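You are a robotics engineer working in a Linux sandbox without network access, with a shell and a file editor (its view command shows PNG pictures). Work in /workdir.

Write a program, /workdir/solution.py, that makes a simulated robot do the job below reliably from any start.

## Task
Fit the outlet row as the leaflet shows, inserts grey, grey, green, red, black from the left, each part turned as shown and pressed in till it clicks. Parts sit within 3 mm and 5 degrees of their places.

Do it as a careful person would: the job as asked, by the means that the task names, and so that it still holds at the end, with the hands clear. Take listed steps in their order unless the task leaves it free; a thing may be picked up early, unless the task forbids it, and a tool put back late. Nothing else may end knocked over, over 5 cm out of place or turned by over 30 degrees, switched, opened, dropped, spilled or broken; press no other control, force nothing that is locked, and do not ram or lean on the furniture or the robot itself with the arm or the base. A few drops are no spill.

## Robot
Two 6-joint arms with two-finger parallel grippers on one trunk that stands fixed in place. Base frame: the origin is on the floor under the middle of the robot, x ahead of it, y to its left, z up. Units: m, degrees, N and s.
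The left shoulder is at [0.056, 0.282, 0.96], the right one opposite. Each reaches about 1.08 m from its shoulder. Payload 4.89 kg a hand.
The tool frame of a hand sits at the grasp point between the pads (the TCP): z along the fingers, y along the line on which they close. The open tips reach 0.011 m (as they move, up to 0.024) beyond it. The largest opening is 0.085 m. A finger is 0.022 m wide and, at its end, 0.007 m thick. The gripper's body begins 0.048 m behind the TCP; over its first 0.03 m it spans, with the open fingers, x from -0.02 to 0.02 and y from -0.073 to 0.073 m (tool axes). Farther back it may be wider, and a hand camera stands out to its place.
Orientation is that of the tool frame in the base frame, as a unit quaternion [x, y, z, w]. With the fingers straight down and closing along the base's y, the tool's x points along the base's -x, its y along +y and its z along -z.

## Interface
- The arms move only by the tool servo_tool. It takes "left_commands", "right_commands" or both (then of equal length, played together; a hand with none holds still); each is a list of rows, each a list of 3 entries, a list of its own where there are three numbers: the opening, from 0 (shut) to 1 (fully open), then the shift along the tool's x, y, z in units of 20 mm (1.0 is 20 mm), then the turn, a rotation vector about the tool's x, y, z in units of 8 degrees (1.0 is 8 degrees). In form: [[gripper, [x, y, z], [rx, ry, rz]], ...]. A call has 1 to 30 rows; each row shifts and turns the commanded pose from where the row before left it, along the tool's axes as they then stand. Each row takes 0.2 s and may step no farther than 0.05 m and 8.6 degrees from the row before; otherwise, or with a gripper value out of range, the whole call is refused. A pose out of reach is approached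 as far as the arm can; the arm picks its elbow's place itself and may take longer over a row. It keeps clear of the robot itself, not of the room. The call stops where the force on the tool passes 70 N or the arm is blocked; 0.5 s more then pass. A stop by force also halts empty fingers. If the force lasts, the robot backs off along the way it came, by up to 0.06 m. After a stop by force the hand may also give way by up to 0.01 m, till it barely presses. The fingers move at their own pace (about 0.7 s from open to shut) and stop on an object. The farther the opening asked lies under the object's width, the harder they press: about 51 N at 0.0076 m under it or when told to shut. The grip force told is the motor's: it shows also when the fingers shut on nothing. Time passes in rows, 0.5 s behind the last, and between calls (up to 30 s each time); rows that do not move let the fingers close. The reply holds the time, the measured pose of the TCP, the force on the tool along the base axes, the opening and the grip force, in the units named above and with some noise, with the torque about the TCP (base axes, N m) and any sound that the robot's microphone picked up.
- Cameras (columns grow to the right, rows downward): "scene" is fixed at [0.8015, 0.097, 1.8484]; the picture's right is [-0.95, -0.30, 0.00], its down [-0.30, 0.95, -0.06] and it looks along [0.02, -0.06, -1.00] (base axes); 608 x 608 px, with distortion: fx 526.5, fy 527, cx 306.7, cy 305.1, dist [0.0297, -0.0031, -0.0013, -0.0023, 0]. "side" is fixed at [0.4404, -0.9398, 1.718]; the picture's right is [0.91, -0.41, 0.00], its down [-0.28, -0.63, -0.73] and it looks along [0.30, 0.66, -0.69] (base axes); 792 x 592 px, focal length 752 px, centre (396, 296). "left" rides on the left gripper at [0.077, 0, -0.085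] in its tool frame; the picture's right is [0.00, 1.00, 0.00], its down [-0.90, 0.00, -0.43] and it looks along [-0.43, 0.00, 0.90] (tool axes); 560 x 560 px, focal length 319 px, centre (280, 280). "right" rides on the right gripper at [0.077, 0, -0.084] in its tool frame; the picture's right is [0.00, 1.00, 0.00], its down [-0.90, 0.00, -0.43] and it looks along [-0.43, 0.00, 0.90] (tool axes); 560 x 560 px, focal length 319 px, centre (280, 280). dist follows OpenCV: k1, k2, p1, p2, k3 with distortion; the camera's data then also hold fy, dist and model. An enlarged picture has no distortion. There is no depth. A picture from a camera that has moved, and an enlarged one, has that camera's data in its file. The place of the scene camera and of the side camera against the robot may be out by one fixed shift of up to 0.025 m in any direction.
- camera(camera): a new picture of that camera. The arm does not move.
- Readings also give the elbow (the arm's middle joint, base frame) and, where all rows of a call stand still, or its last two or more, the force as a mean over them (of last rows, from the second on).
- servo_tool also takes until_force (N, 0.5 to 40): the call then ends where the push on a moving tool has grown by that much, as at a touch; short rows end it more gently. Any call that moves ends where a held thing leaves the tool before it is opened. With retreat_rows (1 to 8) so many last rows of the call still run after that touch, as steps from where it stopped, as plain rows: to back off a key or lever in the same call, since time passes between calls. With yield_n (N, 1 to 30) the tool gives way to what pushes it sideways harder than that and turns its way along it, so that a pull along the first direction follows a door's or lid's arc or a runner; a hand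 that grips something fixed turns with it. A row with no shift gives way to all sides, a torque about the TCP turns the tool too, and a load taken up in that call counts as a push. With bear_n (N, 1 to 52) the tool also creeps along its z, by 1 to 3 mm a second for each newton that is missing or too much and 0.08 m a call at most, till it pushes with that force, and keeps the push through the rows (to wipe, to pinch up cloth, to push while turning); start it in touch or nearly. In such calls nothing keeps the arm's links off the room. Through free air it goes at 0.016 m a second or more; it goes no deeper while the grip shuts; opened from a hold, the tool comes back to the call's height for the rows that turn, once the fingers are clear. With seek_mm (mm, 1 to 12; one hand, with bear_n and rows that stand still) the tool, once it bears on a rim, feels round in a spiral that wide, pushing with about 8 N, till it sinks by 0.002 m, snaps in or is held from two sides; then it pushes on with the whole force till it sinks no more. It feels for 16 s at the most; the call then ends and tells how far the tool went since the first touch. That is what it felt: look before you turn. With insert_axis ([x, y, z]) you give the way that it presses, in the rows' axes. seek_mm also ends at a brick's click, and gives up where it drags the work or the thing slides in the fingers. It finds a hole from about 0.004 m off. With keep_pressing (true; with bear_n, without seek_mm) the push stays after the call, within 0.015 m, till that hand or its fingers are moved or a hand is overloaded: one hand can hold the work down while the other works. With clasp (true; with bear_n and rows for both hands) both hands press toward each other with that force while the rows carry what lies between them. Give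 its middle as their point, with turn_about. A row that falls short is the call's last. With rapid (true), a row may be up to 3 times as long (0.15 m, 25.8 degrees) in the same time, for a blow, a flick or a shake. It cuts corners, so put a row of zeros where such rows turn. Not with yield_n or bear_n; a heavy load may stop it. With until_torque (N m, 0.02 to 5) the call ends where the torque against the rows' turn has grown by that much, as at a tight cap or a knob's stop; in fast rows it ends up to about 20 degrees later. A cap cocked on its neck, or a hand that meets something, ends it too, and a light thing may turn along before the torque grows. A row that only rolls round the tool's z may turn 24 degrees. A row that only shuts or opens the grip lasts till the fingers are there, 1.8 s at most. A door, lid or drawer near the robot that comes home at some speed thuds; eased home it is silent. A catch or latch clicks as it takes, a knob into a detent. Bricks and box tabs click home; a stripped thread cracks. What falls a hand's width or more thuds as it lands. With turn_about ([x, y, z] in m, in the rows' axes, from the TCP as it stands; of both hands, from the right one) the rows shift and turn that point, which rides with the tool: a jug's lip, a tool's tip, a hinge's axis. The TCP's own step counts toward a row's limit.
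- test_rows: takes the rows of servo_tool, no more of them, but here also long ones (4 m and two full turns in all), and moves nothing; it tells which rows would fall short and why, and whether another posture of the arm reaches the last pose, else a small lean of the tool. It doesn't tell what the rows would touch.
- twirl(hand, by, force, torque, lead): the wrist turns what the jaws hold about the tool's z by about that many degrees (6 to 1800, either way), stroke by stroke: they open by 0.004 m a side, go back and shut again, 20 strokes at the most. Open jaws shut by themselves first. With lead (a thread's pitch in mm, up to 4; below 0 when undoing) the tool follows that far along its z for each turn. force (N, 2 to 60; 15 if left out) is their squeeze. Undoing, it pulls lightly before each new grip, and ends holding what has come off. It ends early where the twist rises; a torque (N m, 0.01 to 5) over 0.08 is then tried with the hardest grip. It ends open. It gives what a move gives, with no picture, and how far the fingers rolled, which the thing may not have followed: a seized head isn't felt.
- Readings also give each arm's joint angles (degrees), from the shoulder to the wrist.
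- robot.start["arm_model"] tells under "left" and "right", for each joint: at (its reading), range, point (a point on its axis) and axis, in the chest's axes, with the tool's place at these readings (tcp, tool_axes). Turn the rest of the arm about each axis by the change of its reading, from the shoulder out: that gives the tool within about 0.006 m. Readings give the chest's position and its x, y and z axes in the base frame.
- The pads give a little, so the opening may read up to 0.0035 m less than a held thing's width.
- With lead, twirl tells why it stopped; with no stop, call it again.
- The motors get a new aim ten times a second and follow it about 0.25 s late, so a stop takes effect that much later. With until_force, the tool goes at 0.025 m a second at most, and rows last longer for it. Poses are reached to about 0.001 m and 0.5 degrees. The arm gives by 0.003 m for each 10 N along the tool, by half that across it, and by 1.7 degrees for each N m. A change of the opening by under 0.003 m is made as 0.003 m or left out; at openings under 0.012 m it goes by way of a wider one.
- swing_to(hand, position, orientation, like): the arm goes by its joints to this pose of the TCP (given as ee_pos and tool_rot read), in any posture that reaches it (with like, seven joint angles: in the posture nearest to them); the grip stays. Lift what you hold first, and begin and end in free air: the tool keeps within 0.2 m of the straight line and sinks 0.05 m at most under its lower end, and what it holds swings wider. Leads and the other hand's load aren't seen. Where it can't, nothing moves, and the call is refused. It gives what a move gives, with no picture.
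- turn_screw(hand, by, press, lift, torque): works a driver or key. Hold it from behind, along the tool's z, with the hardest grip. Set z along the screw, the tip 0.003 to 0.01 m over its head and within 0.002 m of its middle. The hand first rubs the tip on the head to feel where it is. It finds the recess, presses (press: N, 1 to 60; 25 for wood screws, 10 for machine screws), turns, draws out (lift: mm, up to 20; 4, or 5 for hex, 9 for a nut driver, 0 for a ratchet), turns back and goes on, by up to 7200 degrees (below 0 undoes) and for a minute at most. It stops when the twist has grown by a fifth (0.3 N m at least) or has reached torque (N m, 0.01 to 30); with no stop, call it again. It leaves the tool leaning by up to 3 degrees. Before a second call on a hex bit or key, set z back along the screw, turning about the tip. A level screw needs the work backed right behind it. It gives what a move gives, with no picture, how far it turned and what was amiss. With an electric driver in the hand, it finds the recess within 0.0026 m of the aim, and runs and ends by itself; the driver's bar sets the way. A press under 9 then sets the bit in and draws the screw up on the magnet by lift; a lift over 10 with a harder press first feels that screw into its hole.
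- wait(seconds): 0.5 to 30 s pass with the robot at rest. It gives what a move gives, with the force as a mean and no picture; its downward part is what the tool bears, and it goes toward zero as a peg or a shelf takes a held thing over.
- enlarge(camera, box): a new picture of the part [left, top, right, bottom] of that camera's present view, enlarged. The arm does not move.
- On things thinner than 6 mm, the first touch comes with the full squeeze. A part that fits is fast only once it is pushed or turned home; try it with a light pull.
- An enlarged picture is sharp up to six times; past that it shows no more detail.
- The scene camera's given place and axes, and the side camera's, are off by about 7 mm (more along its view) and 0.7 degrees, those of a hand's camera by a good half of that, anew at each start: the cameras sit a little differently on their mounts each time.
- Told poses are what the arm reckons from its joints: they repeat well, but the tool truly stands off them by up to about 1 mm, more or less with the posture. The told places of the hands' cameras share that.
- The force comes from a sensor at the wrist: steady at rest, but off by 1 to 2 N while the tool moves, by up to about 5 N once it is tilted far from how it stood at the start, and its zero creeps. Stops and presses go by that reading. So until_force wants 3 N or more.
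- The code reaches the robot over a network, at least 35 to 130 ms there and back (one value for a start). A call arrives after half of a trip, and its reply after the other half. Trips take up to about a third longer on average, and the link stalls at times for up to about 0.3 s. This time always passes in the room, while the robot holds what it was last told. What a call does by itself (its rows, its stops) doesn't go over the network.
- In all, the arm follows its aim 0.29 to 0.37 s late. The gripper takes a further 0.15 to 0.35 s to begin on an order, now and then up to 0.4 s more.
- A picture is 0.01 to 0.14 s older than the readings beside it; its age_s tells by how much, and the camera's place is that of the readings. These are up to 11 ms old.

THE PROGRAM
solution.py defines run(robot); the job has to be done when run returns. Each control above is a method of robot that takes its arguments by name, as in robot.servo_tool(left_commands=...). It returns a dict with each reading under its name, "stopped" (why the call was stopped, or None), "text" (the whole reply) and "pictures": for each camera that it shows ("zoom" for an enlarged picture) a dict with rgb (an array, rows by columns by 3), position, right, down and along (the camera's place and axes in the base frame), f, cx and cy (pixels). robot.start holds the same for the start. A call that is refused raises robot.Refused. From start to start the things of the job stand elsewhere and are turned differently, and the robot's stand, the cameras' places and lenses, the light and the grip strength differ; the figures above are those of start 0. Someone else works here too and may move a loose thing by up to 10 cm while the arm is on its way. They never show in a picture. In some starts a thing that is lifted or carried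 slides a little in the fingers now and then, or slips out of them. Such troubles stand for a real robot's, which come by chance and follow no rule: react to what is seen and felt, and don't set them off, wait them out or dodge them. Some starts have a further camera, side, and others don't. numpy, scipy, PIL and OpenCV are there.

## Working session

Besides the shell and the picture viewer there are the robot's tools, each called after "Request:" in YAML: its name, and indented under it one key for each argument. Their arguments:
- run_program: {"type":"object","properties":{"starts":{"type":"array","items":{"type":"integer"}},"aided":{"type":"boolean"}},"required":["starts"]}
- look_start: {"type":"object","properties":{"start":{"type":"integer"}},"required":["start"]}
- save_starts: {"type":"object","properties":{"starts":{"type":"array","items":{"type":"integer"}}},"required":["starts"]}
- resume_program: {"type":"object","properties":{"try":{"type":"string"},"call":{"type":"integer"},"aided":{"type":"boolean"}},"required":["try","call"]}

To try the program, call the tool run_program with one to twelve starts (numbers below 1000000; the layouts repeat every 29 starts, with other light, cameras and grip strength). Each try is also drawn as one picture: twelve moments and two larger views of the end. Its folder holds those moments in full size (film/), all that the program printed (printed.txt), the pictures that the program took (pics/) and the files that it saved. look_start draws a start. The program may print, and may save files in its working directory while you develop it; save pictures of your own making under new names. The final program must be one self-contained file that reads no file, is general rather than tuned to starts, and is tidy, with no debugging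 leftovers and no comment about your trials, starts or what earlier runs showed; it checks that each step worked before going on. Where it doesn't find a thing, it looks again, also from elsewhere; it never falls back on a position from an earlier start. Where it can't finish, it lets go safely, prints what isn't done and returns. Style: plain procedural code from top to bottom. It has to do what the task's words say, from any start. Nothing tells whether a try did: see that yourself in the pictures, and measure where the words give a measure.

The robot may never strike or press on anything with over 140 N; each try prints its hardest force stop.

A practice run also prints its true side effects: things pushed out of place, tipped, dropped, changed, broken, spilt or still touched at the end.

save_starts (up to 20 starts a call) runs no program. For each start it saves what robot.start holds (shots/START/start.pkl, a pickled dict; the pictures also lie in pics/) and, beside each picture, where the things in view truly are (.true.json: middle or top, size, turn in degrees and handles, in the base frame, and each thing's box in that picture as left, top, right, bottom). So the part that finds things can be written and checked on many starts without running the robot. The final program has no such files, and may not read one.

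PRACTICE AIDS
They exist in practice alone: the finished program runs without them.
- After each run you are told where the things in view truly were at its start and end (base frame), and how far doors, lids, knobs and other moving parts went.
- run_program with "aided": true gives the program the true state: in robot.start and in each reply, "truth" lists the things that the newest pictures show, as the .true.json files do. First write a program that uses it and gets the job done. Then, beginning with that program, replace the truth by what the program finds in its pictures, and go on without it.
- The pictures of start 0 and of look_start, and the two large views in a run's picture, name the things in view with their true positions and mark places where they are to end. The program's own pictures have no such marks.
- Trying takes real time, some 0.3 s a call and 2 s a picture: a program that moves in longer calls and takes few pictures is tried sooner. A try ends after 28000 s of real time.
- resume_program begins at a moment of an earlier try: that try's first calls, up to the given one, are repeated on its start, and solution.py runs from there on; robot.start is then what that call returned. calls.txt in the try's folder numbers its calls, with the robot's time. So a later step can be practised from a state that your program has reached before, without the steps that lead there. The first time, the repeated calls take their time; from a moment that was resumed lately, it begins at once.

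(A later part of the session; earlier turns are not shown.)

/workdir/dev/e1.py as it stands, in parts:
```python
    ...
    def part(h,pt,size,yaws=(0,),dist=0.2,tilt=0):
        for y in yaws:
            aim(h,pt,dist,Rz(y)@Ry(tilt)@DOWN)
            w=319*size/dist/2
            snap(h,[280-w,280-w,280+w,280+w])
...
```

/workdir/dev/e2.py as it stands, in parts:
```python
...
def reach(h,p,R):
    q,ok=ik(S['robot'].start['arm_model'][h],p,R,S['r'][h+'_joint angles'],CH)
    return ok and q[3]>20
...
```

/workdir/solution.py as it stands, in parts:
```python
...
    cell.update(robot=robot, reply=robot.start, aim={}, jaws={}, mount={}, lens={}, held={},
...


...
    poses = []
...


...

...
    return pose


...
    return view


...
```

```bash
cd /workdir; grep -E "^(touch|deep|  still|out)" runs/006_start3/printed.txt | cut -c1-260
```

```text
touch w0 right t 7.0 p [ 775.5 -141.7  816. ] err [-0.5  0.3 26. ] rot [-0.23 -0.11 -0.11] F [-0.1, 0.3, 1.5] T [-0.05, 0.05, 0.01] w 0.0 39.5 stopped in row 7 (right hand): the force on the tool changed by as much as was asked; the commanded pose now lies on 
  still right t 8.4 p [ 775.6 -141.7  816. ] err [0.1 0.  0. ] rot [0. 0. 0.] F [0.1, 0.5, 1.0] T [-0.08, 0.04, 0.01] w 0.0 39.6 None []
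touch w22 right t 11.6 p [ 776.1 -141.2  816.3] err [ 0.1  0.8 26.3] rot [ 0.34  0.   -0.11] F [-0.1, 0.0, 1.3] T [-0.03, 0.05, 0.02] w 0.022 0.0 stopped in row 7 (right hand): the force on the tool changed by as much as was asked; the commanded pose now lies 
  still right t 13.0 p [ 776.2 -141.3  816.3] err [ 0.1 -0.1  0. ] rot [0. 0. 0.] F [0.1, 0.0, 0.7] T [-0.03, 0.03, 0.02] w 0.022 0.2 None []
touch w45 right t 16.3 p [ 776.3 -142.3  814. ] err [ 0.3 -0.3 24. ] rot [-0.11 -0.11  0.34] F [-0.6, 0.2, 1.7] T [-0.03, -0.01, 0.04] w 0.0446 0.4 stopped in row 8 (right hand): the force on the tool changed by as much as was asked; the commanded pose now lie
  still right t 17.8 p [ 776.3 -142.2  814. ] err [0.  0.1 0. ] rot [-0.11 -0.   -0.  ] F [-0.1, 0.3, 1.0] T [-0.03, -0.01, 0.03] w 0.0446 0.1 None []
touch w55 right t 21.5 p [ 776.2 -142.2  812.2] err [ 0.2 -0.2 22.2] rot [-0.11 -0.11 -0.11] F [-0.1, 0.0, 1.1] T [-0.04, 0.02, 0.03] w 0.0547 0.1 stopped in row 10 (right hand): the force on the tool changed by as much as was asked; the commanded pose now lie
  still right t 22.9 p [ 776.2 -142.1  812.2] err [0.  0.1 0. ] rot [-0.11  0.   -0.  ] F [0.2, -0.1, 0.7] T [-0.03, 0.04, 0.02] w 0.0547 0.1 None []
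touch w69 right t 26.8 p [ 775.7 -142.1  808.9] err [-0.3 -0.1 18.9] rot [ 0.23  0.46 -0.11] F [-0.7, 0.5, 1.2] T [-0.1, -0.06, 0.0] w 0.0688 0.4 stopped in row 11 (right hand): the force on the tool changed by as much as was asked; the commanded pose now lies
  still right t 28.3 p [ 775.8 -142.2  808.9] err [ 0.1 -0.1  0. ] rot [0. 0. 0.] F [-0.5, 0.6, 1.0] T [-0.1, -0.05, 0.0] w 0.0688 0.2 None []
touch w80 right t 32.7 p [ 776.2 -141.8  805. ] err [ 0.2  0.2 15. ] rot [-0.11 -0.11 -0.11] F [0.2, 0.2, 1.6] T [-0.02, 0.05, 0.01] w 0.0799 0.4 stopped in row 13 (right hand): the force on the tool changed by as much as was asked; the commanded pose now lies
  still right t 34.1 p [ 776.2 -141.8  805. ] err [0. 0. 0.] rot [0. 0. 0.] F [0.0, 0.4, 1.6] T [-0.07, 0.02, 0.01] w 0.0799 0.1 None []
deep yaw90 w0 right t 43.0 p [ 819.7 -142.3  766.5] err [-0.3 -0.3 11.5] rot [0.   0.   0.08] F [0.0, 0.6, 1.4] T [-0.08, 0.06, 0.03] w 0.0 39.9 stopped in row 15 (right hand): the force on the tool changed by as much as was asked; the commanded pose now lies 
out right t 44.0 p [ 820.5 -142.   829.8] err [ 0.5  0.  -0.2] rot [0. 0. 0.] F [-0.2, 0.5, 0.3] T [-0.08, -0.02, 0.01] w 0.0 39.8 None []
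deep yaw90 w20 right t 48.9 p [ 820.1 -141.8  774.4] err [ 0.1  0.2 19.4] rot [-0.   -0.16  0.08] F [-1.2, 0.3, 1.4] T [-0.05, -0.03, 0.02] w 0.0194 0.1 stopped in row 11 (right hand): the force on the tool changed by as much as was asked; the commanded pose n
out right t 50.0 p [ 820.1 -142.1  829.7] err [ 0.1 -0.1 -0.3] rot [0.16 0.16 0.  ] F [0.0, -0.2, 0.4] T [0.03, 0.01, 0.0] w 0.0202 0.0 None []
deep yaw90 w26 right t 54.8 p [ 820.1 -141.8  775.8] err [ 0.1  0.2 20.8] rot [0.   0.16 0.08] F [-0.6, 0.4, 1.3] T [-0.07, -0.01, 0.03] w 0.0259 0.0 stopped in row 10 (right hand): the force on the tool changed by as much as was asked; the commanded pose now 
out right t 55.8 p [ 820.  -141.9  829.9] err [ 0.   0.1 -0.1] rot [0. 0. 0.] F [-0.3, 0.3, -0.1] T [-0.06, -0.02, 0.01] w 0.0259 0.1 None []
deep yaw45 w0 right t 62.4 p [ 819.8 -142.1  765.5] err [-0.2 -0.1 10.5] rot [ 0.    0.   -0.08] F [0.0, 0.5, 0.7] T [-0.06, 0.02, 0.02] w 0.0 39.8 stopped in row 15 (right hand): the force on the tool changed by as much as was asked; the commanded pose now li
out right t 63.5 p [ 820.4 -142.4  829.5] err [ 0.4 -0.4 -0.5] rot [ 0.11  0.04 -0.  ] F [0.0, 0.0, 0.5] T [-0.02, 0.03, 0.0] w 0.0 39.4 None []
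deep yaw45 w20 right t 68.6 p [ 820.3 -142.1  771.7] err [ 0.3 -0.1 16.7] rot [ 0.04 -0.11 -0.08] F [0.0, 0.4, 1.0] T [-0.09, 0.0, 0.02] w 0.0202 0.1 stopped in row 13 (right hand): the force on the tool changed by as much as was asked; the commanded pose now 
out right t 69.9 p [ 820.  -142.   829.8] err [ 0.   0.  -0.2] rot [0.11 0.04 0.  ] F [0.1, 0.7, 0.2] T [-0.11, 0.04, 0.0] w 0.0202 0.0 None []
deep yaw45 w26 right t 75.0 p [ 819.9 -141.9  772.1] err [-0.1  0.1 17.1] rot [ 0.04 -0.11 -0.08] F [-0.6, 0.6, 1.7] T [-0.09, -0.05, 0.0] w 0.0259 0.0 stopped in row 12 (right hand): the force on the tool changed by as much as was asked; the commanded pose no
out right t 76.0 p [ 819.7 -142.   829.9] err [-0.3  0.  -0.1] rot [0. 0. 0.] F [0.0, 0.0, 0.5] T [0.0, 0.02, 0.02] w 0.0259 0.0 None []
deep yaw0 w0 right t 82.8 p [ 819.8 -142.   766.6] err [-0.2  0.  11.6] rot [0.   0.46 0.46] F [-0.3, 0.7, 1.0] T [-0.07, -0.04, 0.01] w 0.0 39.5 stopped in row 15 (right hand): the force on the tool changed by as much as was asked; the commanded pose now lies
out right t 83.8 p [ 820.2 -142.   829.5] err [ 0.2  0.  -0.5] rot [0. 0. 0.] F [0.4, 0.6, 0.1] T [-0.09, 0.06, 0.01] w 0.0 39.4 None []
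deep yaw0 w20 right t 88.8 p [ 820.4 -141.5  774.2] err [ 0.4  0.5 19.2] rot [ 0.11 -0.11 -0.11] F [0.0, 0.4, 1.5] T [-0.07, 0.02, 0.04] w 0.0202 0.0 stopped in row 11 (right hand): the force on the tool changed by as much as was asked; the commanded pose now 
out right t 89.9 p [ 819.3 -143.3  829.7] err [-0.7 -1.3 -0.3] rot [0. 0. 0.] F [-0.3, 0.1, 0.1] T [-0.03, -0.03, -0.01] w 0.0202 0.1 None []
deep yaw0 w26 right t 94.6 p [ 820.1 -142.3  775.4] err [ 0.1 -0.3 20.4] rot [-0.46 -0.23 -0.11] F [-0.2, 0.5, 1.3] T [-0.05, 0.0, 0.04] w 0.0259 0.2 stopped in row 10 (right hand): the force on the tool changed by as much as was asked; the commanded pose now 
out right t 95.7 p [ 820.  -142.7  829.3] err [ 0.  -0.7 -0.7] rot [-0.   -0.11  0.  ] F [-0.4, 0.3, 0.0] T [-0.05, -0.05, 0.02] w 0.0259 0.0 None []
```

```bash
cd /workdir; mkdir -p src; cat > src/a_model.py <<'E'
"""Fit the outlet row as the leaflet shows: boxes, inserts, jacks, frame, covers.

Lengths are in mm and angles in degrees; poses are 4 x 4 matrices in the base frame.
A part's origin is the middle of its underside and its x runs along the finished row.
"""
import itertools

import cv2
import numpy as np
from numpy.linalg import inv, norm
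from scipy.optimize import least_squares
from scipy.spatial.transform import Rotation


# ---------------------------------------------------------------- poses

def shift(x=0.0, y=0.0, z=0.0):
    pose = np.eye(4)
    pose[:3, 3] = x, y, z
    return pose


def twist(move, rotation):
    pose = shift(*move)
    pose[:3, :3] = Rotation.from_rotvec(rotation, degrees=True).as_matrix()
    return pose


def turn(x=0.0, y=0.0, z=0.0):
    return twist((0, 0, 0), (x, y, z))


def placed(pose, points):
    return np.asarray(points, float) @ pose[:3, :3].T + pose[:3, 3]


def offset(start, end):
    """Shift and rotation vector from one pose to another, in the first one's axes."""
    step = inv(start) @ end
    return step[:3, 3], Rotation.from_matrix(step[:3, :3]).as_rotvec(degrees=True)


def heading(pose):
    return np.degrees(np.arctan2(pose[1, 0], pose[0, 0]))


def apart(a, b):
    return norm(a[:2, 3] - b[:2, 3])


def block(xs, ys, zs):
    return np.array(list(itertools.product(xs, ys, zs)), float)


# ---------------------------------------------------------------- the parts
# An edge sample is x, y, z, the outward normal's x and y, and a tone: 1 where the
# outside is the brighter, -1 where it is the darker, 0 where it may be either.

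def rectangle(width, depth, z, tone, x=0.0, y=0.0):
    samples = []
    for nx, ny in ((1, 0), (0, 1), (-1, 0), (0, -1)):
        side = depth if nx else width
        for s in np.linspace(-0.42, 0.42, int(np.clip(side / 4, 3, 40))) * side:
            samples.append([x + nx * width / 2 - ny * s, y + ny * depth / 2 + nx * s, z, nx, ny, tone])
    return np.array(samples)


def circle(diameter, z, tone, x=0.0, y=0.0):
    angles = np.linspace(0, 2 * np.pi, 12 if diameter < 20 else 24, endpoint=False)
    return np.array([[x + np.cos(a) * diameter / 2, y + np.sin(a) * diameter / 2, z,
                      np.cos(a), np.sin(a), tone] for a in angles])


def both(shape, *size, x=0.0, y=0.0):
    return np.vstack([shape(*size, x, y), shape(*size, -x, -y)])


def moved(edges, x=0.0, z=0.0):
    return edges + [x, 0, z, 0, 0, 0]


SLOT_X = [-142.0, -71.0, 0.0, 71.0, 142.0]
POCKET_X = [-10.5, 10.5]
ROW = ["grey", "grey", "green", "red", "black"]
PANEL_TOP = 51.7

BOARD = np.vstack([rectangle(409.8, 110.1, PANEL_TOP, -1),
                   both(circle, 7.5, PANEL_TOP, 1, x=195, y=45),
                   both(circle, 7.5, PANEL_TOP, 1, x=195, y=-45)])
OPENING = rectangle(63.9, 63.9, PANEL_TOP, 1)

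SIZE = {"panel": (410, 110, PANEL_TOP), "box": (69.3, 69.3, 44), "insert": (69, 69, 36.6),
        "jack": (15, 17, 16.2), "frame": (367, 83, 12.4), "cover": (55, 55, 13.3)}
OUTLINE = {
    "panel": np.vstack([BOARD] + [moved(OPENING, x) for x in SLOT_X]),
    "box": np.vstack([rectangle(69.3, 69.3, 44, 0), rectangle(56.6, 56.6, 44, 0)]),
    "insert": np.vstack([rectangle(68.9, 68.9, 27.7, 0), rectangle(55.5, 55.5, 27.7, 1),
                         both(rectangle, 14, 3, 27.7, 1, y=31), both(rectangle, 3, 14, 27.7, 1, x=31)]),
    "jack": np.vstack([rectangle(15, 17, 16.2, 0), rectangle(11.7, 9.1, 16.2, 1)]),
    "frame": np.vstack([rectangle(366.6, 82.3, 12.4, 0)] + [rectangle(56.2, 56.2, 12.4, 0, x) for x in SLOT_X]),
    "cover": rectangle(54.8, 54.8, 13.3, -1)}
# What tells the inserts, and the covers that go on them, apart and shows how they are turned.
MARKS = {
    "insert": {"grey": both(circle, 6, 30.3, 1, x=9.5),
               "green": both(rectangle, 11.6, 4.4, 37, 1, y=9),
               "red": both(circle, 6.7, 41.8, 1, x=12.5),
               "black": both(rectangle, 15.4, 17.4, 36.4, 0, x=10.5)},
    "cover": {"grey": np.vstack([both(circle, 5.9, 2.2, 1, x=9.5), circle(36, 13.3, 1)]),
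              "green": both(rectangle, 14.8, 7.9, 13.3, 1, y=9),
              "red": both(circle, 14, 13.3, 1, x=12.5),
              "black": both(rectangle, 17, 19, 13.3, 1, x=10.5)}}


def edges_of(part):
    kind = part["kind"]
    return np.vstack([OUTLINE[kind], MARKS[kind][part["colour"]]]) if kind in MARKS else OUTLINE[kind]


def corners_of(part):
    width, depth, height = SIZE[part["kind"]]
    return placed(part["pose"], block((-width / 2, width / 2), (-depth / 2, depth / 2), (0, height)))


# ---------------------------------------------------------------- the hands

SIDE = {"left": 1, "right": -1}
OTHER = {"left": "right", "right": "left"}
DOWN = turn(y=180)
FULL_OPENING = 85.0
LENS = np.array([77.0, 0.0, -85.0])
LENS_AXIS = np.array([-0.43, 0.0, 0.903])


def tip(opening):
    """How far the fingertips reach beyond the TCP."""
    return np.interp(opening, (0, 22, 45, 55, 69, 80, 85), (24.3, 24.4, 22.3, 20.5, 17.2, 13.3, 11.0))


def hand_blocks(opening):
    """Convex pieces of the fingers and the palm, as corner points in the tool frame."""
    inner, end = opening / 2, tip(opening)
    pieces = [block((-20, 20), (-38, 38), (-80, -58))]
    for side in (1, -1):
        knuckle = block((-14, 14), (side * (inner + 3), side * (inner + 31)), (end - 58, end - 46))
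        pieces += [block((-11, 11), (side * inner, side * (inner + 8)), (end - 38, end)),
                   np.vstack([knuckle, block((-11, 11), (side * inner, side * (inner + 10)), (end - 32,))]),
                   np.vstack([knuckle, block((-20, 20), (side * 10, side * 68), (-80,))])]
    return pieces

E
cat > src/b_motion.py <<'E'

# ---------------------------------------------------------------- moving

class Trouble(Exception):
    """A step did not go as it should."""


cell = {}


def begin(robot):
    cell.clear()
    cell.update(robot=robot, reply=robot.start, aim={}, jaws={}, mount={}, held={}, loose=[], fitted=[], clicks=0)
    for hand in SIDE:
        cell["aim"][hand] = tool(hand)
        cell["jaws"][hand] = FULL_OPENING
        cell["mount"][hand] = np.eye(4)


def tool(hand):
    pose = shift(*np.multiply(cell["reply"][hand + "_ee_pos"], 1000))
    pose[:3, :3] = Rotation.from_quat(cell["reply"][hand + "_tool_rot"]).as_matrix()
    return pose


def opening(hand):
    return cell["reply"][hand + "_grip_width"] * 1000


def joints_for(hand, pose, angles=None):
    """Joint angles that reach the pose with the elbow still bent, or None."""
    model = cell["robot"].start["arm_model"][hand]
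    chest = shift(*np.multiply(cell["robot"].start["chest position"], 1000))
    axes, points = np.array(model["axis"]), np.array(model["point"]) * 1000
    home = shift(*np.multiply(model["tcp"], 1000))
    home[:3, :3] = np.transpose(model["tool_axes"])
    low, high = np.transpose(model["range"])
    angles = np.array(model["at"] if angles is None else angles, float)
    for _ in range(25):
        link, lines, pivots = chest, [], []
        turns = Rotation.from_rotvec(axes * (angles - model["at"])[:, None], degrees=True).as_matrix()
        for axis, point, rotation in zip(axes, points, turns):
            lines.append(link[:3, :3] @ axis)
            pivots.append(placed(link, point))
            joint = shift(*(point - rotation @ point))
            joint[:3, :3] = rotation
            link = link @ joint
        now = link @ home
        spin = Rotation.from_matrix(pose[:3, :3] @ now[:3, :3].T).as_rotvec()
        error = np.r_[pose[:3, 3] - now[:3, 3], 300 * spin]
        if norm(error) < 0.5:
            return angles if angles[3] > 14 and abs(angles[6]) < high[6] - 5 else None
        slope = np.hstack([np.cross(lines, now[:3, 3] - np.array(pivots)), 300 * np.array(lines)]).T
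        step = np.degrees(slope.T @ np.linalg.solve(slope @ slope.T + 10 * np.eye(6), error))
        angles = np.clip(angles + step * min(1, 25 / np.abs(step).max()), low, high)
    return None


def reachable(hand, *poses):
    return all(joints_for(hand, pose) is not None for pose in poses)


def servo(hand, poses, **options):
    """Play one row for each pose. Tells whether a force that was asked for ended the call."""
    start = last = cell["aim"][hand]
    rows = []
    for pose in poses:
        move, rotation = offset(last, pose)
        rows.append([cell["jaws"][hand] / FULL_OPENING, (move / 20).tolist(), (rotation / 8).tolist()])
        last = pose
    reply = cell["reply"] = cell["robot"].servo_tool(**{hand + "_commands": rows}, **options)
    cell["clicks"] += "click" in reply["text"]
    now = tool(hand)
    touched = "as was asked" in (reply["stopped"] or "")
    if touched:
        way = last[:3, 3] - start[:3, 3]
        last = shift(*(way * (way @ (now[:3, 3] - last[:3, 3])) / max(way @ way, 1e-9))) @ last
    move, rotation = offset(last, now)
    cell["aim"][hand] = now if norm(move) > 4 or norm(rotation) > 1.5 else last
    if reply["stopped"] and not touched and "bear_n" not in options:
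        raise Trouble(reply["stopped"])
    return touched


def line(start, end, step=40.0):
    """Evenly spaced poses after start up to end; the wrist turns through the base's heading."""
    if min(start[2, 2], end[2, 2]) < 0:
        swing = heading(end @ DOWN) - heading(start @ DOWN)
    lean = Rotation.from_matrix((turn(z=swing) @ start)[:3, :3].T @ end[:3, :3]).as_rotvec(degrees=True)
    way = end[:3, 3] - start[:3, 3]
    count = max(1, int(np.ceil(max(norm(way) / step, (abs(swing) + norm(lean)) / 8))))
    poses = []
    for share in np.arange(1, count + 1) / count:
        pose = turn(z=swing * share) @ start @ turn(*lean * share)
        pose[:3, 3] = start[:3, 3] + way * share
        poses.append(pose)
    return poses


def go(hand, *stations, jaws=None, step=40.0):
    """Move through free air by way of the stations and come to rest at the last."""
    if jaws is not None:
        cell["jaws"][hand] = float(np.clip(jaws, 0, FULL_OPENING))
    poses = [cell["aim"][hand]]
    for station in stations:
        poses += line(poses[-1], station, step)
    poses = poses[1:] + [poses[-1]]
    for first in range(0, len(poses), 30):
        servo(hand, poses[first:first + 30])


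def set_jaws(hand, jaws):
    cell["jaws"][hand] = float(np.clip(jaws, 0, FULL_OPENING))
    servo(hand, [cell["aim"][hand]] * 3)


def settle(hand, goal, within=0.3):
    """Go to a pose nearby and take out what the joints' friction leaves over."""
    go(hand, goal, step=20)
    for _ in range(4):
        move, rotation = offset(tool(hand), goal)
        if norm((goal[:3, :3] @ move)[:2]) < within and norm(rotation) < within:
            break
        go(hand, cell["aim"][hand] @ twist(0.8 * move, 0.8 * rotation))


def sink(hand, depth, force=4.0, step=2.0):
    """Move straight down by the depth, or till the force is met; tells whether it was."""
    start = cell["aim"][hand]
    return servo(hand, line(start, shift(z=-depth) @ start, max(step, depth / 29)), until_force=force)


def rise(hand, height, jaws=None):
    go(hand, shift(z=height) @ cell["aim"][hand], jaws=jaws, step=25)


def park_pose(hand):
    return shift(520, SIDE[hand] * 430, 1000) @ DOWN

E
cat > src/c_vision.py <<'E'

# ---------------------------------------------------------------- seeing

def view_of(picture, hand):
    told = shift(*np.multiply(picture["position"], 1000))
    axes = np.transpose([picture["right"], picture["down"], picture["along"]])
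    told[:3, :3] = Rotation.from_matrix(axes).as_matrix()
    view = dict(told=told, pose=told @ cell["mount"][hand], f=picture["f"],
                centre=np.array([picture["cx"], picture["cy"]]) - 0.5,
                image=cv2.GaussianBlur(picture["rgb"].astype(np.float32), (0, 0), 0.8),
                hidden=np.zeros(picture["rgb"].shape[:2], np.uint8))
    for piece in hand_blocks(opening(hand)):
        hide(view, placed(tool(hand), piece))
    return view


def look(hand):
    return view_of(cell["robot"].camera(camera=hand)["pictures"][hand], hand)


def look_closely(hand, points):
    """An enlarged picture that holds the points."""
    first = cell["robot"].start["pictures"][hand]
    wide = dict(pose=tool(hand) @ inv(cell["first tool"][hand]) @ cell["first lens"][hand] @ cell["mount"][hand],
                f=first["f"], centre=np.array([first["cx"], first["cy"]]))
    pixels, size = project(wide, points)[0], first["rgb"].shape[0]
    half = np.clip(np.ptp(pixels, axis=0).max() / 2 + 12, size / 12, size / 2)
    middle = np.clip((pixels.min(0) + pixels.max(0)) / 2, half, size - half)
    box = [int(round(v)) for v in np.r_[middle - half, middle + half]]
    return view_of(cell["robot"].enlarge(camera=hand, box=box)["pictures"]["zoom"], hand)


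def project(view, points):
    local = placed(inv(view["pose"]), points)
    depth = np.maximum(local[..., 2], 1.0)
    return local[..., :2] / depth[..., None] * view["f"] + view["centre"], depth


def hide(view, corners):
    """Mark what a convex body covers in the picture."""
    hull = cv2.convexHull(np.clip(project(view, corners)[0], -20000, 20000).astype(np.int32))
    cv2.fillConvexPoly(view["hidden"], hull, 1)
    cv2.polylines(view["hidden"], [hull], True, 1, 7)


def sample(image, pixels, border=0):
    pixels = np.atleast_3d(pixels.astype(np.float32)) if pixels.ndim > 2 else pixels.astype(np.float32)[None]
    return cv2.remap(image, pixels, None, cv2.INTER_LINEAR, borderValue=border)


def in_sight(view, points):
    return sample(view["hidden"], project(view, points)[0], 1)[0] == 0


def trace(view, edges, pose, reach):
    """Look for each edge sample within the reach. Gives the samples' places, for each the normal
    of the plane through the lens and the edge found, and which were in sight and which found."""
    points = placed(pose, edges[:, :3])
    outward = edges[:, 3:5] @ pose[:3, :2].T
    pixels, depth = project(view, points)
    along = project(view, points + 0.1 * np.cross(pose[:3, 2], outward))[0] - pixels
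    along /= norm(along, axis=1)[:, None] + 1e-9
    across = along[:, ::-1] * [1, -1]
    across *= np.sign(((project(view, points + 0.1 * outward)[0] - pixels) * across).sum(1))[:, None]
    span = max(2, int(round(reach * view["f"] / np.median(depth))))
    steps = np.arange(-span - 2, span + 3)
    strip = pixels[:, None] + across[:, None] * steps[:, None]
    profile = sum(sample(view["image"], strip + side * along[:, None]) for side in (-1.5, 0, 1.5)) / 3
    change = (profile[:, 2:] - profile[:, :-2]) / 2
    strength = np.where(edges[:, 5:6] * change.sum(2) < 0, 0, norm(change, axis=2))
    middle, before, after = strength[:, 1:-1], strength[:, :-2], strength[:, 2:]
    peaks = np.where((middle >= before) & (middle >= after), middle, 0)
    best = np.arange(len(edges)), (peaks * np.exp(-(steps[2:-2] / span) ** 2)).argmax(1)
    bend = np.minimum(before[best] + after[best] - 2 * middle[best], -1e-6)
    found_at = pixels + across * (steps[2:-2][best[1]] + (before[best] - after[best]) / (2 * bend))[:, None]
    rays = np.c_[(found_at - view["centre"]) / view["f"], np.ones(len(edges))]
    planes = np.cross(rays, np.c_[along, np.zeros(len(edges))]) @ view["pose"][:3, :3].T
    planes /= norm(planes, axis=1)[:, None] + 1e-9
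    seen = ~sample(view["hidden"], strip, 1).any(1)
    return points, planes, seen, seen & (peaks[best] > 2.5 + 0.012 * profile.mean((1, 2)))


def grain(view, pose):
    """The distance from an edge that still counts as lying on it."""
    return 0.25 + 0.6 * norm(pose[:3, 3] - view["pose"][:3, 3]) / view["f"]


def support(view, edges, pose, slack=1.0):
    """The share of the edge samples in sight that the picture bears out."""
    near = slack * grain(view, pose)
    points, planes, seen, found = trace(view, edges, pose, 1.5 * near)
    on_edge = found & (np.abs(((points - view["pose"][:3, 3]) * planes).sum(1)) < near)
    return on_edge.sum() / max(seen.sum(), 0.4 * min(len(edges), 150))


# How far a fit may leave its first guess: in x, y, z, and turning about them.
LYING = (10, 10, 0.05, 0.01, 0.01, 10)
LEVEL = (10, 10, 10, 0.01, 0.01, 10)
FREE = (10, 10, 10, 5, 5, 10)


def fit(view, edges, guess, freedom, reach=3.0):
    """The pose near the guess at which the edges lie on those in the picture."""
    pose, lens = guess, view["pose"][:3, 3]
    near = grain(view, guess)
    stiffness = 1 / np.square(freedom)
    for span in np.geomspace(max(reach, near), near, 6):
        points, planes, _, found = trace(view, edges, pose, span)
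        points, planes = points[found], planes[found]
        gaps = ((points - lens) * planes).sum(1)
        slope = np.c_[planes, np.radians(np.cross(points - pose[:3, 3], planes))]
        slope = np.c_[slope[:, :3] @ pose[:3, :3], slope[:, 3:] @ pose[:3, :3]]
        drift, step = np.r_[offset(guess, pose)], np.zeros(6)
        for scale in span * np.array([1, 0.5, 0.25, 0.2, 0.2]):
            weight = 1 / (scale ** 2 + (gaps + slope @ step) ** 2)
            step = -np.linalg.solve(slope.T @ (slope * weight[:, None]) + np.diag(stiffness),
                                    slope.T @ (weight * gaps) + stiffness * drift)
        pose = pose @ twist(step[:3], step[3:])
    return pose


def propose(view, edges, floor, middle, span, yaws, count, grid=1.5):
    """Likely poses of a flat outline that lies on the floor height within the span round the middle."""
    steps = np.arange(-span, span + grid, grid)
    xs, ys = np.meshgrid(middle[0] + steps, middle[1] + steps)
    pixels = project(view, np.dstack([xs, ys, np.full_like(xs, floor + edges[0, 2])]))[0]
    blur = 0.4 * grid * view["f"] / (view["pose"][2, 3] - floor)
    flat = np.log(sample(cv2.GaussianBlur(view["image"], (0, 0), blur), pixels) + 25)
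    dx, dy = cv2.Sobel(flat, -1, 1, 0, scale=1 / 8), cv2.Sobel(flat, -1, 0, 1, scale=1 / 8)
    field = np.dstack([(dx * dx - dy * dy).sum(2), 2 * (dx * dy).sum(2)])
    field /= norm(field, axis=2, keepdims=True) + 0.003
    field[cv2.dilate(sample(view["hidden"], pixels, 1), np.ones((3, 3))) > 0] = 0
    field = cv2.split(cv2.GaussianBlur(field, (0, 0), 0.7))
    radius = int(norm(edges[:, :2], axis=1).max() / grid) + 2
    scores = []
    for yaw in yaws:
        cells = np.round(placed(turn(z=yaw), edges[:, :3])[:, 1::-1] / grid).astype(int) + radius
        doubled = 2 * (np.arctan2(edges[:, 4], edges[:, 3]) + np.radians(yaw))
        score = 0
        for layer, weights in zip(field, (np.cos(doubled), np.sin(doubled))):
            kernel = np.zeros((2 * radius + 1,) * 2, np.float32)
            np.add.at(kernel, tuple(cells.T), weights / len(edges))
            score = score + cv2.filter2D(layer, -1, kernel, borderType=cv2.BORDER_CONSTANT)
        scores.append(score)
    best, which = np.max(scores, 0), np.argmax(scores, 0)
    poses = []
    for _ in range(count):
        row, column = np.unravel_index(best.argmax(), best.shape)
        poses.append((best[row, column], shift(xs[row, column], ys[row, column], floor) @ turn(z=yaws[which[row, column]])))
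        cv2.circle(best, (int(column), int(row)), max(3, min(radius // 2, 20)), -1, -1)
    return poses

E
python3 - <<'E'
import re
s=open('/workdir/src/b_motion.py').read()
s=s.replace("""    if min(start[2, 2], end[2, 2]) < 0:
        swing = heading(end @ DOWN) - heading(start @ DOWN)
""","""    swing = heading(end @ DOWN) - heading(start @ DOWN)
""")
s=s.replace("""        cell["mount"][hand] = np.eye(4)
""","""        cell["mount"][hand] = np.eye(4)
        cell["lens"][hand] = inv(tool(hand)) @ told_lens(robot.start["pictures"][hand])
""").replace("mount={}, held={},","mount={}, lens={}, held={},\n               ")
open('/workdir/src/b_motion.py','w').write(s)
s=open('/workdir/src/c_vision.py').read()
s=s.replace('''def view_of(picture, hand):
    told = shift(*np.multiply(picture["position"], 1000))
    axes = np.transpose([picture["right"], picture["down"], picture["along"]])
    told[:3, :3] = Rotation.from_matrix(axes).as_matrix()
''','''def told_lens(picture):
    pose = shift(*np.multiply(picture["position"], 1000))
    axes = np.transpose([picture["right"], picture["down"], picture["along"]])
    pose[:3, :3] = Rotation.from_matrix(axes).as_matrix()
    return pose


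def view_of(picture, hand):
    told = told_lens(picture)
''').replace('inv(cell["first tool"][hand]) @ cell["first lens"][hand]','cell["lens"][hand]')
open('/workdir/src/c_vision.py','w').write(s)
E
cat > dev/hooks.py <<'E'

# ======== development hooks
import pickle, copy
LOG=[]; TAG=['']
_view_of=view_of
def view_of(picture,hand):
    LOG.append(dict(tag=TAG[0],cam=hand,pic=picture,read={k:v for k,v in cell['reply'].items() if k not in('pictures','truth')},mount=cell['mount'][hand].copy()))
    return _view_of(picture,hand)
_servo=servo
VERB=[True]
def servo(hand,poses,**o):
    try:
        return _servo(hand,poses,**o)
    finally:
        r=cell['reply'];m,ro=offset(cell['aim'][hand],tool(hand));A=cell['aim'][hand][:3,:3]
        extra=[l[:200] for l in r['text'].split('\n') if not l.startswith(('left_','right_','chest','time_s','left joints','right joints'))]
        extra=[('TOUCH' if 'as was asked' in l else l) for l in extra]
        if VERB[0] or extra: print(f"   {r['time_s']:.1f} {hand[0]} n{len(poses)} p",np.round(tool(hand)[:3,3],1),'e',np.round(A@m,1),np.round(A@ro,1),'F',r[hand+'_ft_force'],'T',r[hand+'_torque'],'w',round(opening(hand),1),r[hand+'_gripper_force'],o if o else '',extra if extra else '')
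def save():
    pickle.dump(LOG,open('log.pkl','wb'))
def fmt(p): 
    return f"{np.round(p[:3,3],2)} yaw {heading(p):.2f} tilt {np.round(np.degrees(p[:2,2]),2)}"
E
cat > dev/e4.py <<'E'
def lens_at(point,dist,yaw,tilt):
    return shift(*point)@turn(z=yaw)@turn(y=-tilt)@DOWN@shift(*-(LENS+LENS_AXIS*dist))
def run(robot):
    begin(robot)
    for h in SIDE: go(h,park_pose(h))
    for h in SIDE:
        s=SIDE[h]
        TAG[0]='survey0'; go(h,shift(740,s*90,1000)@DOWN); look(h)
        for yaw,tilt in((0,-15),(70,10),(0,25),(-70,10),(0,0)):
            p=lens_at((820,s*100,792),250,yaw,tilt)
            if not reachable(h,p): print('unreachable',yaw,tilt); continue
            TAG[0]='cal'; go(h,p); look_closely(h,block((765,875),(s*-20,s*205),(792,)))
        TAG[0]='survey1'; go(h,shift(760,s*330,980)@DOWN); look(h)
        TAG[0]='survey2'; go(h,shift(880,s*330,980)@DOWN); look(h)
        go(h,park_pose(h))
    save()
E
cat src/a_model.py src/b_motion.py src/c_vision.py dev/hooks.py dev/e4.py > solution.py; python3 -c "import solution"
```

```text
(no output)
```

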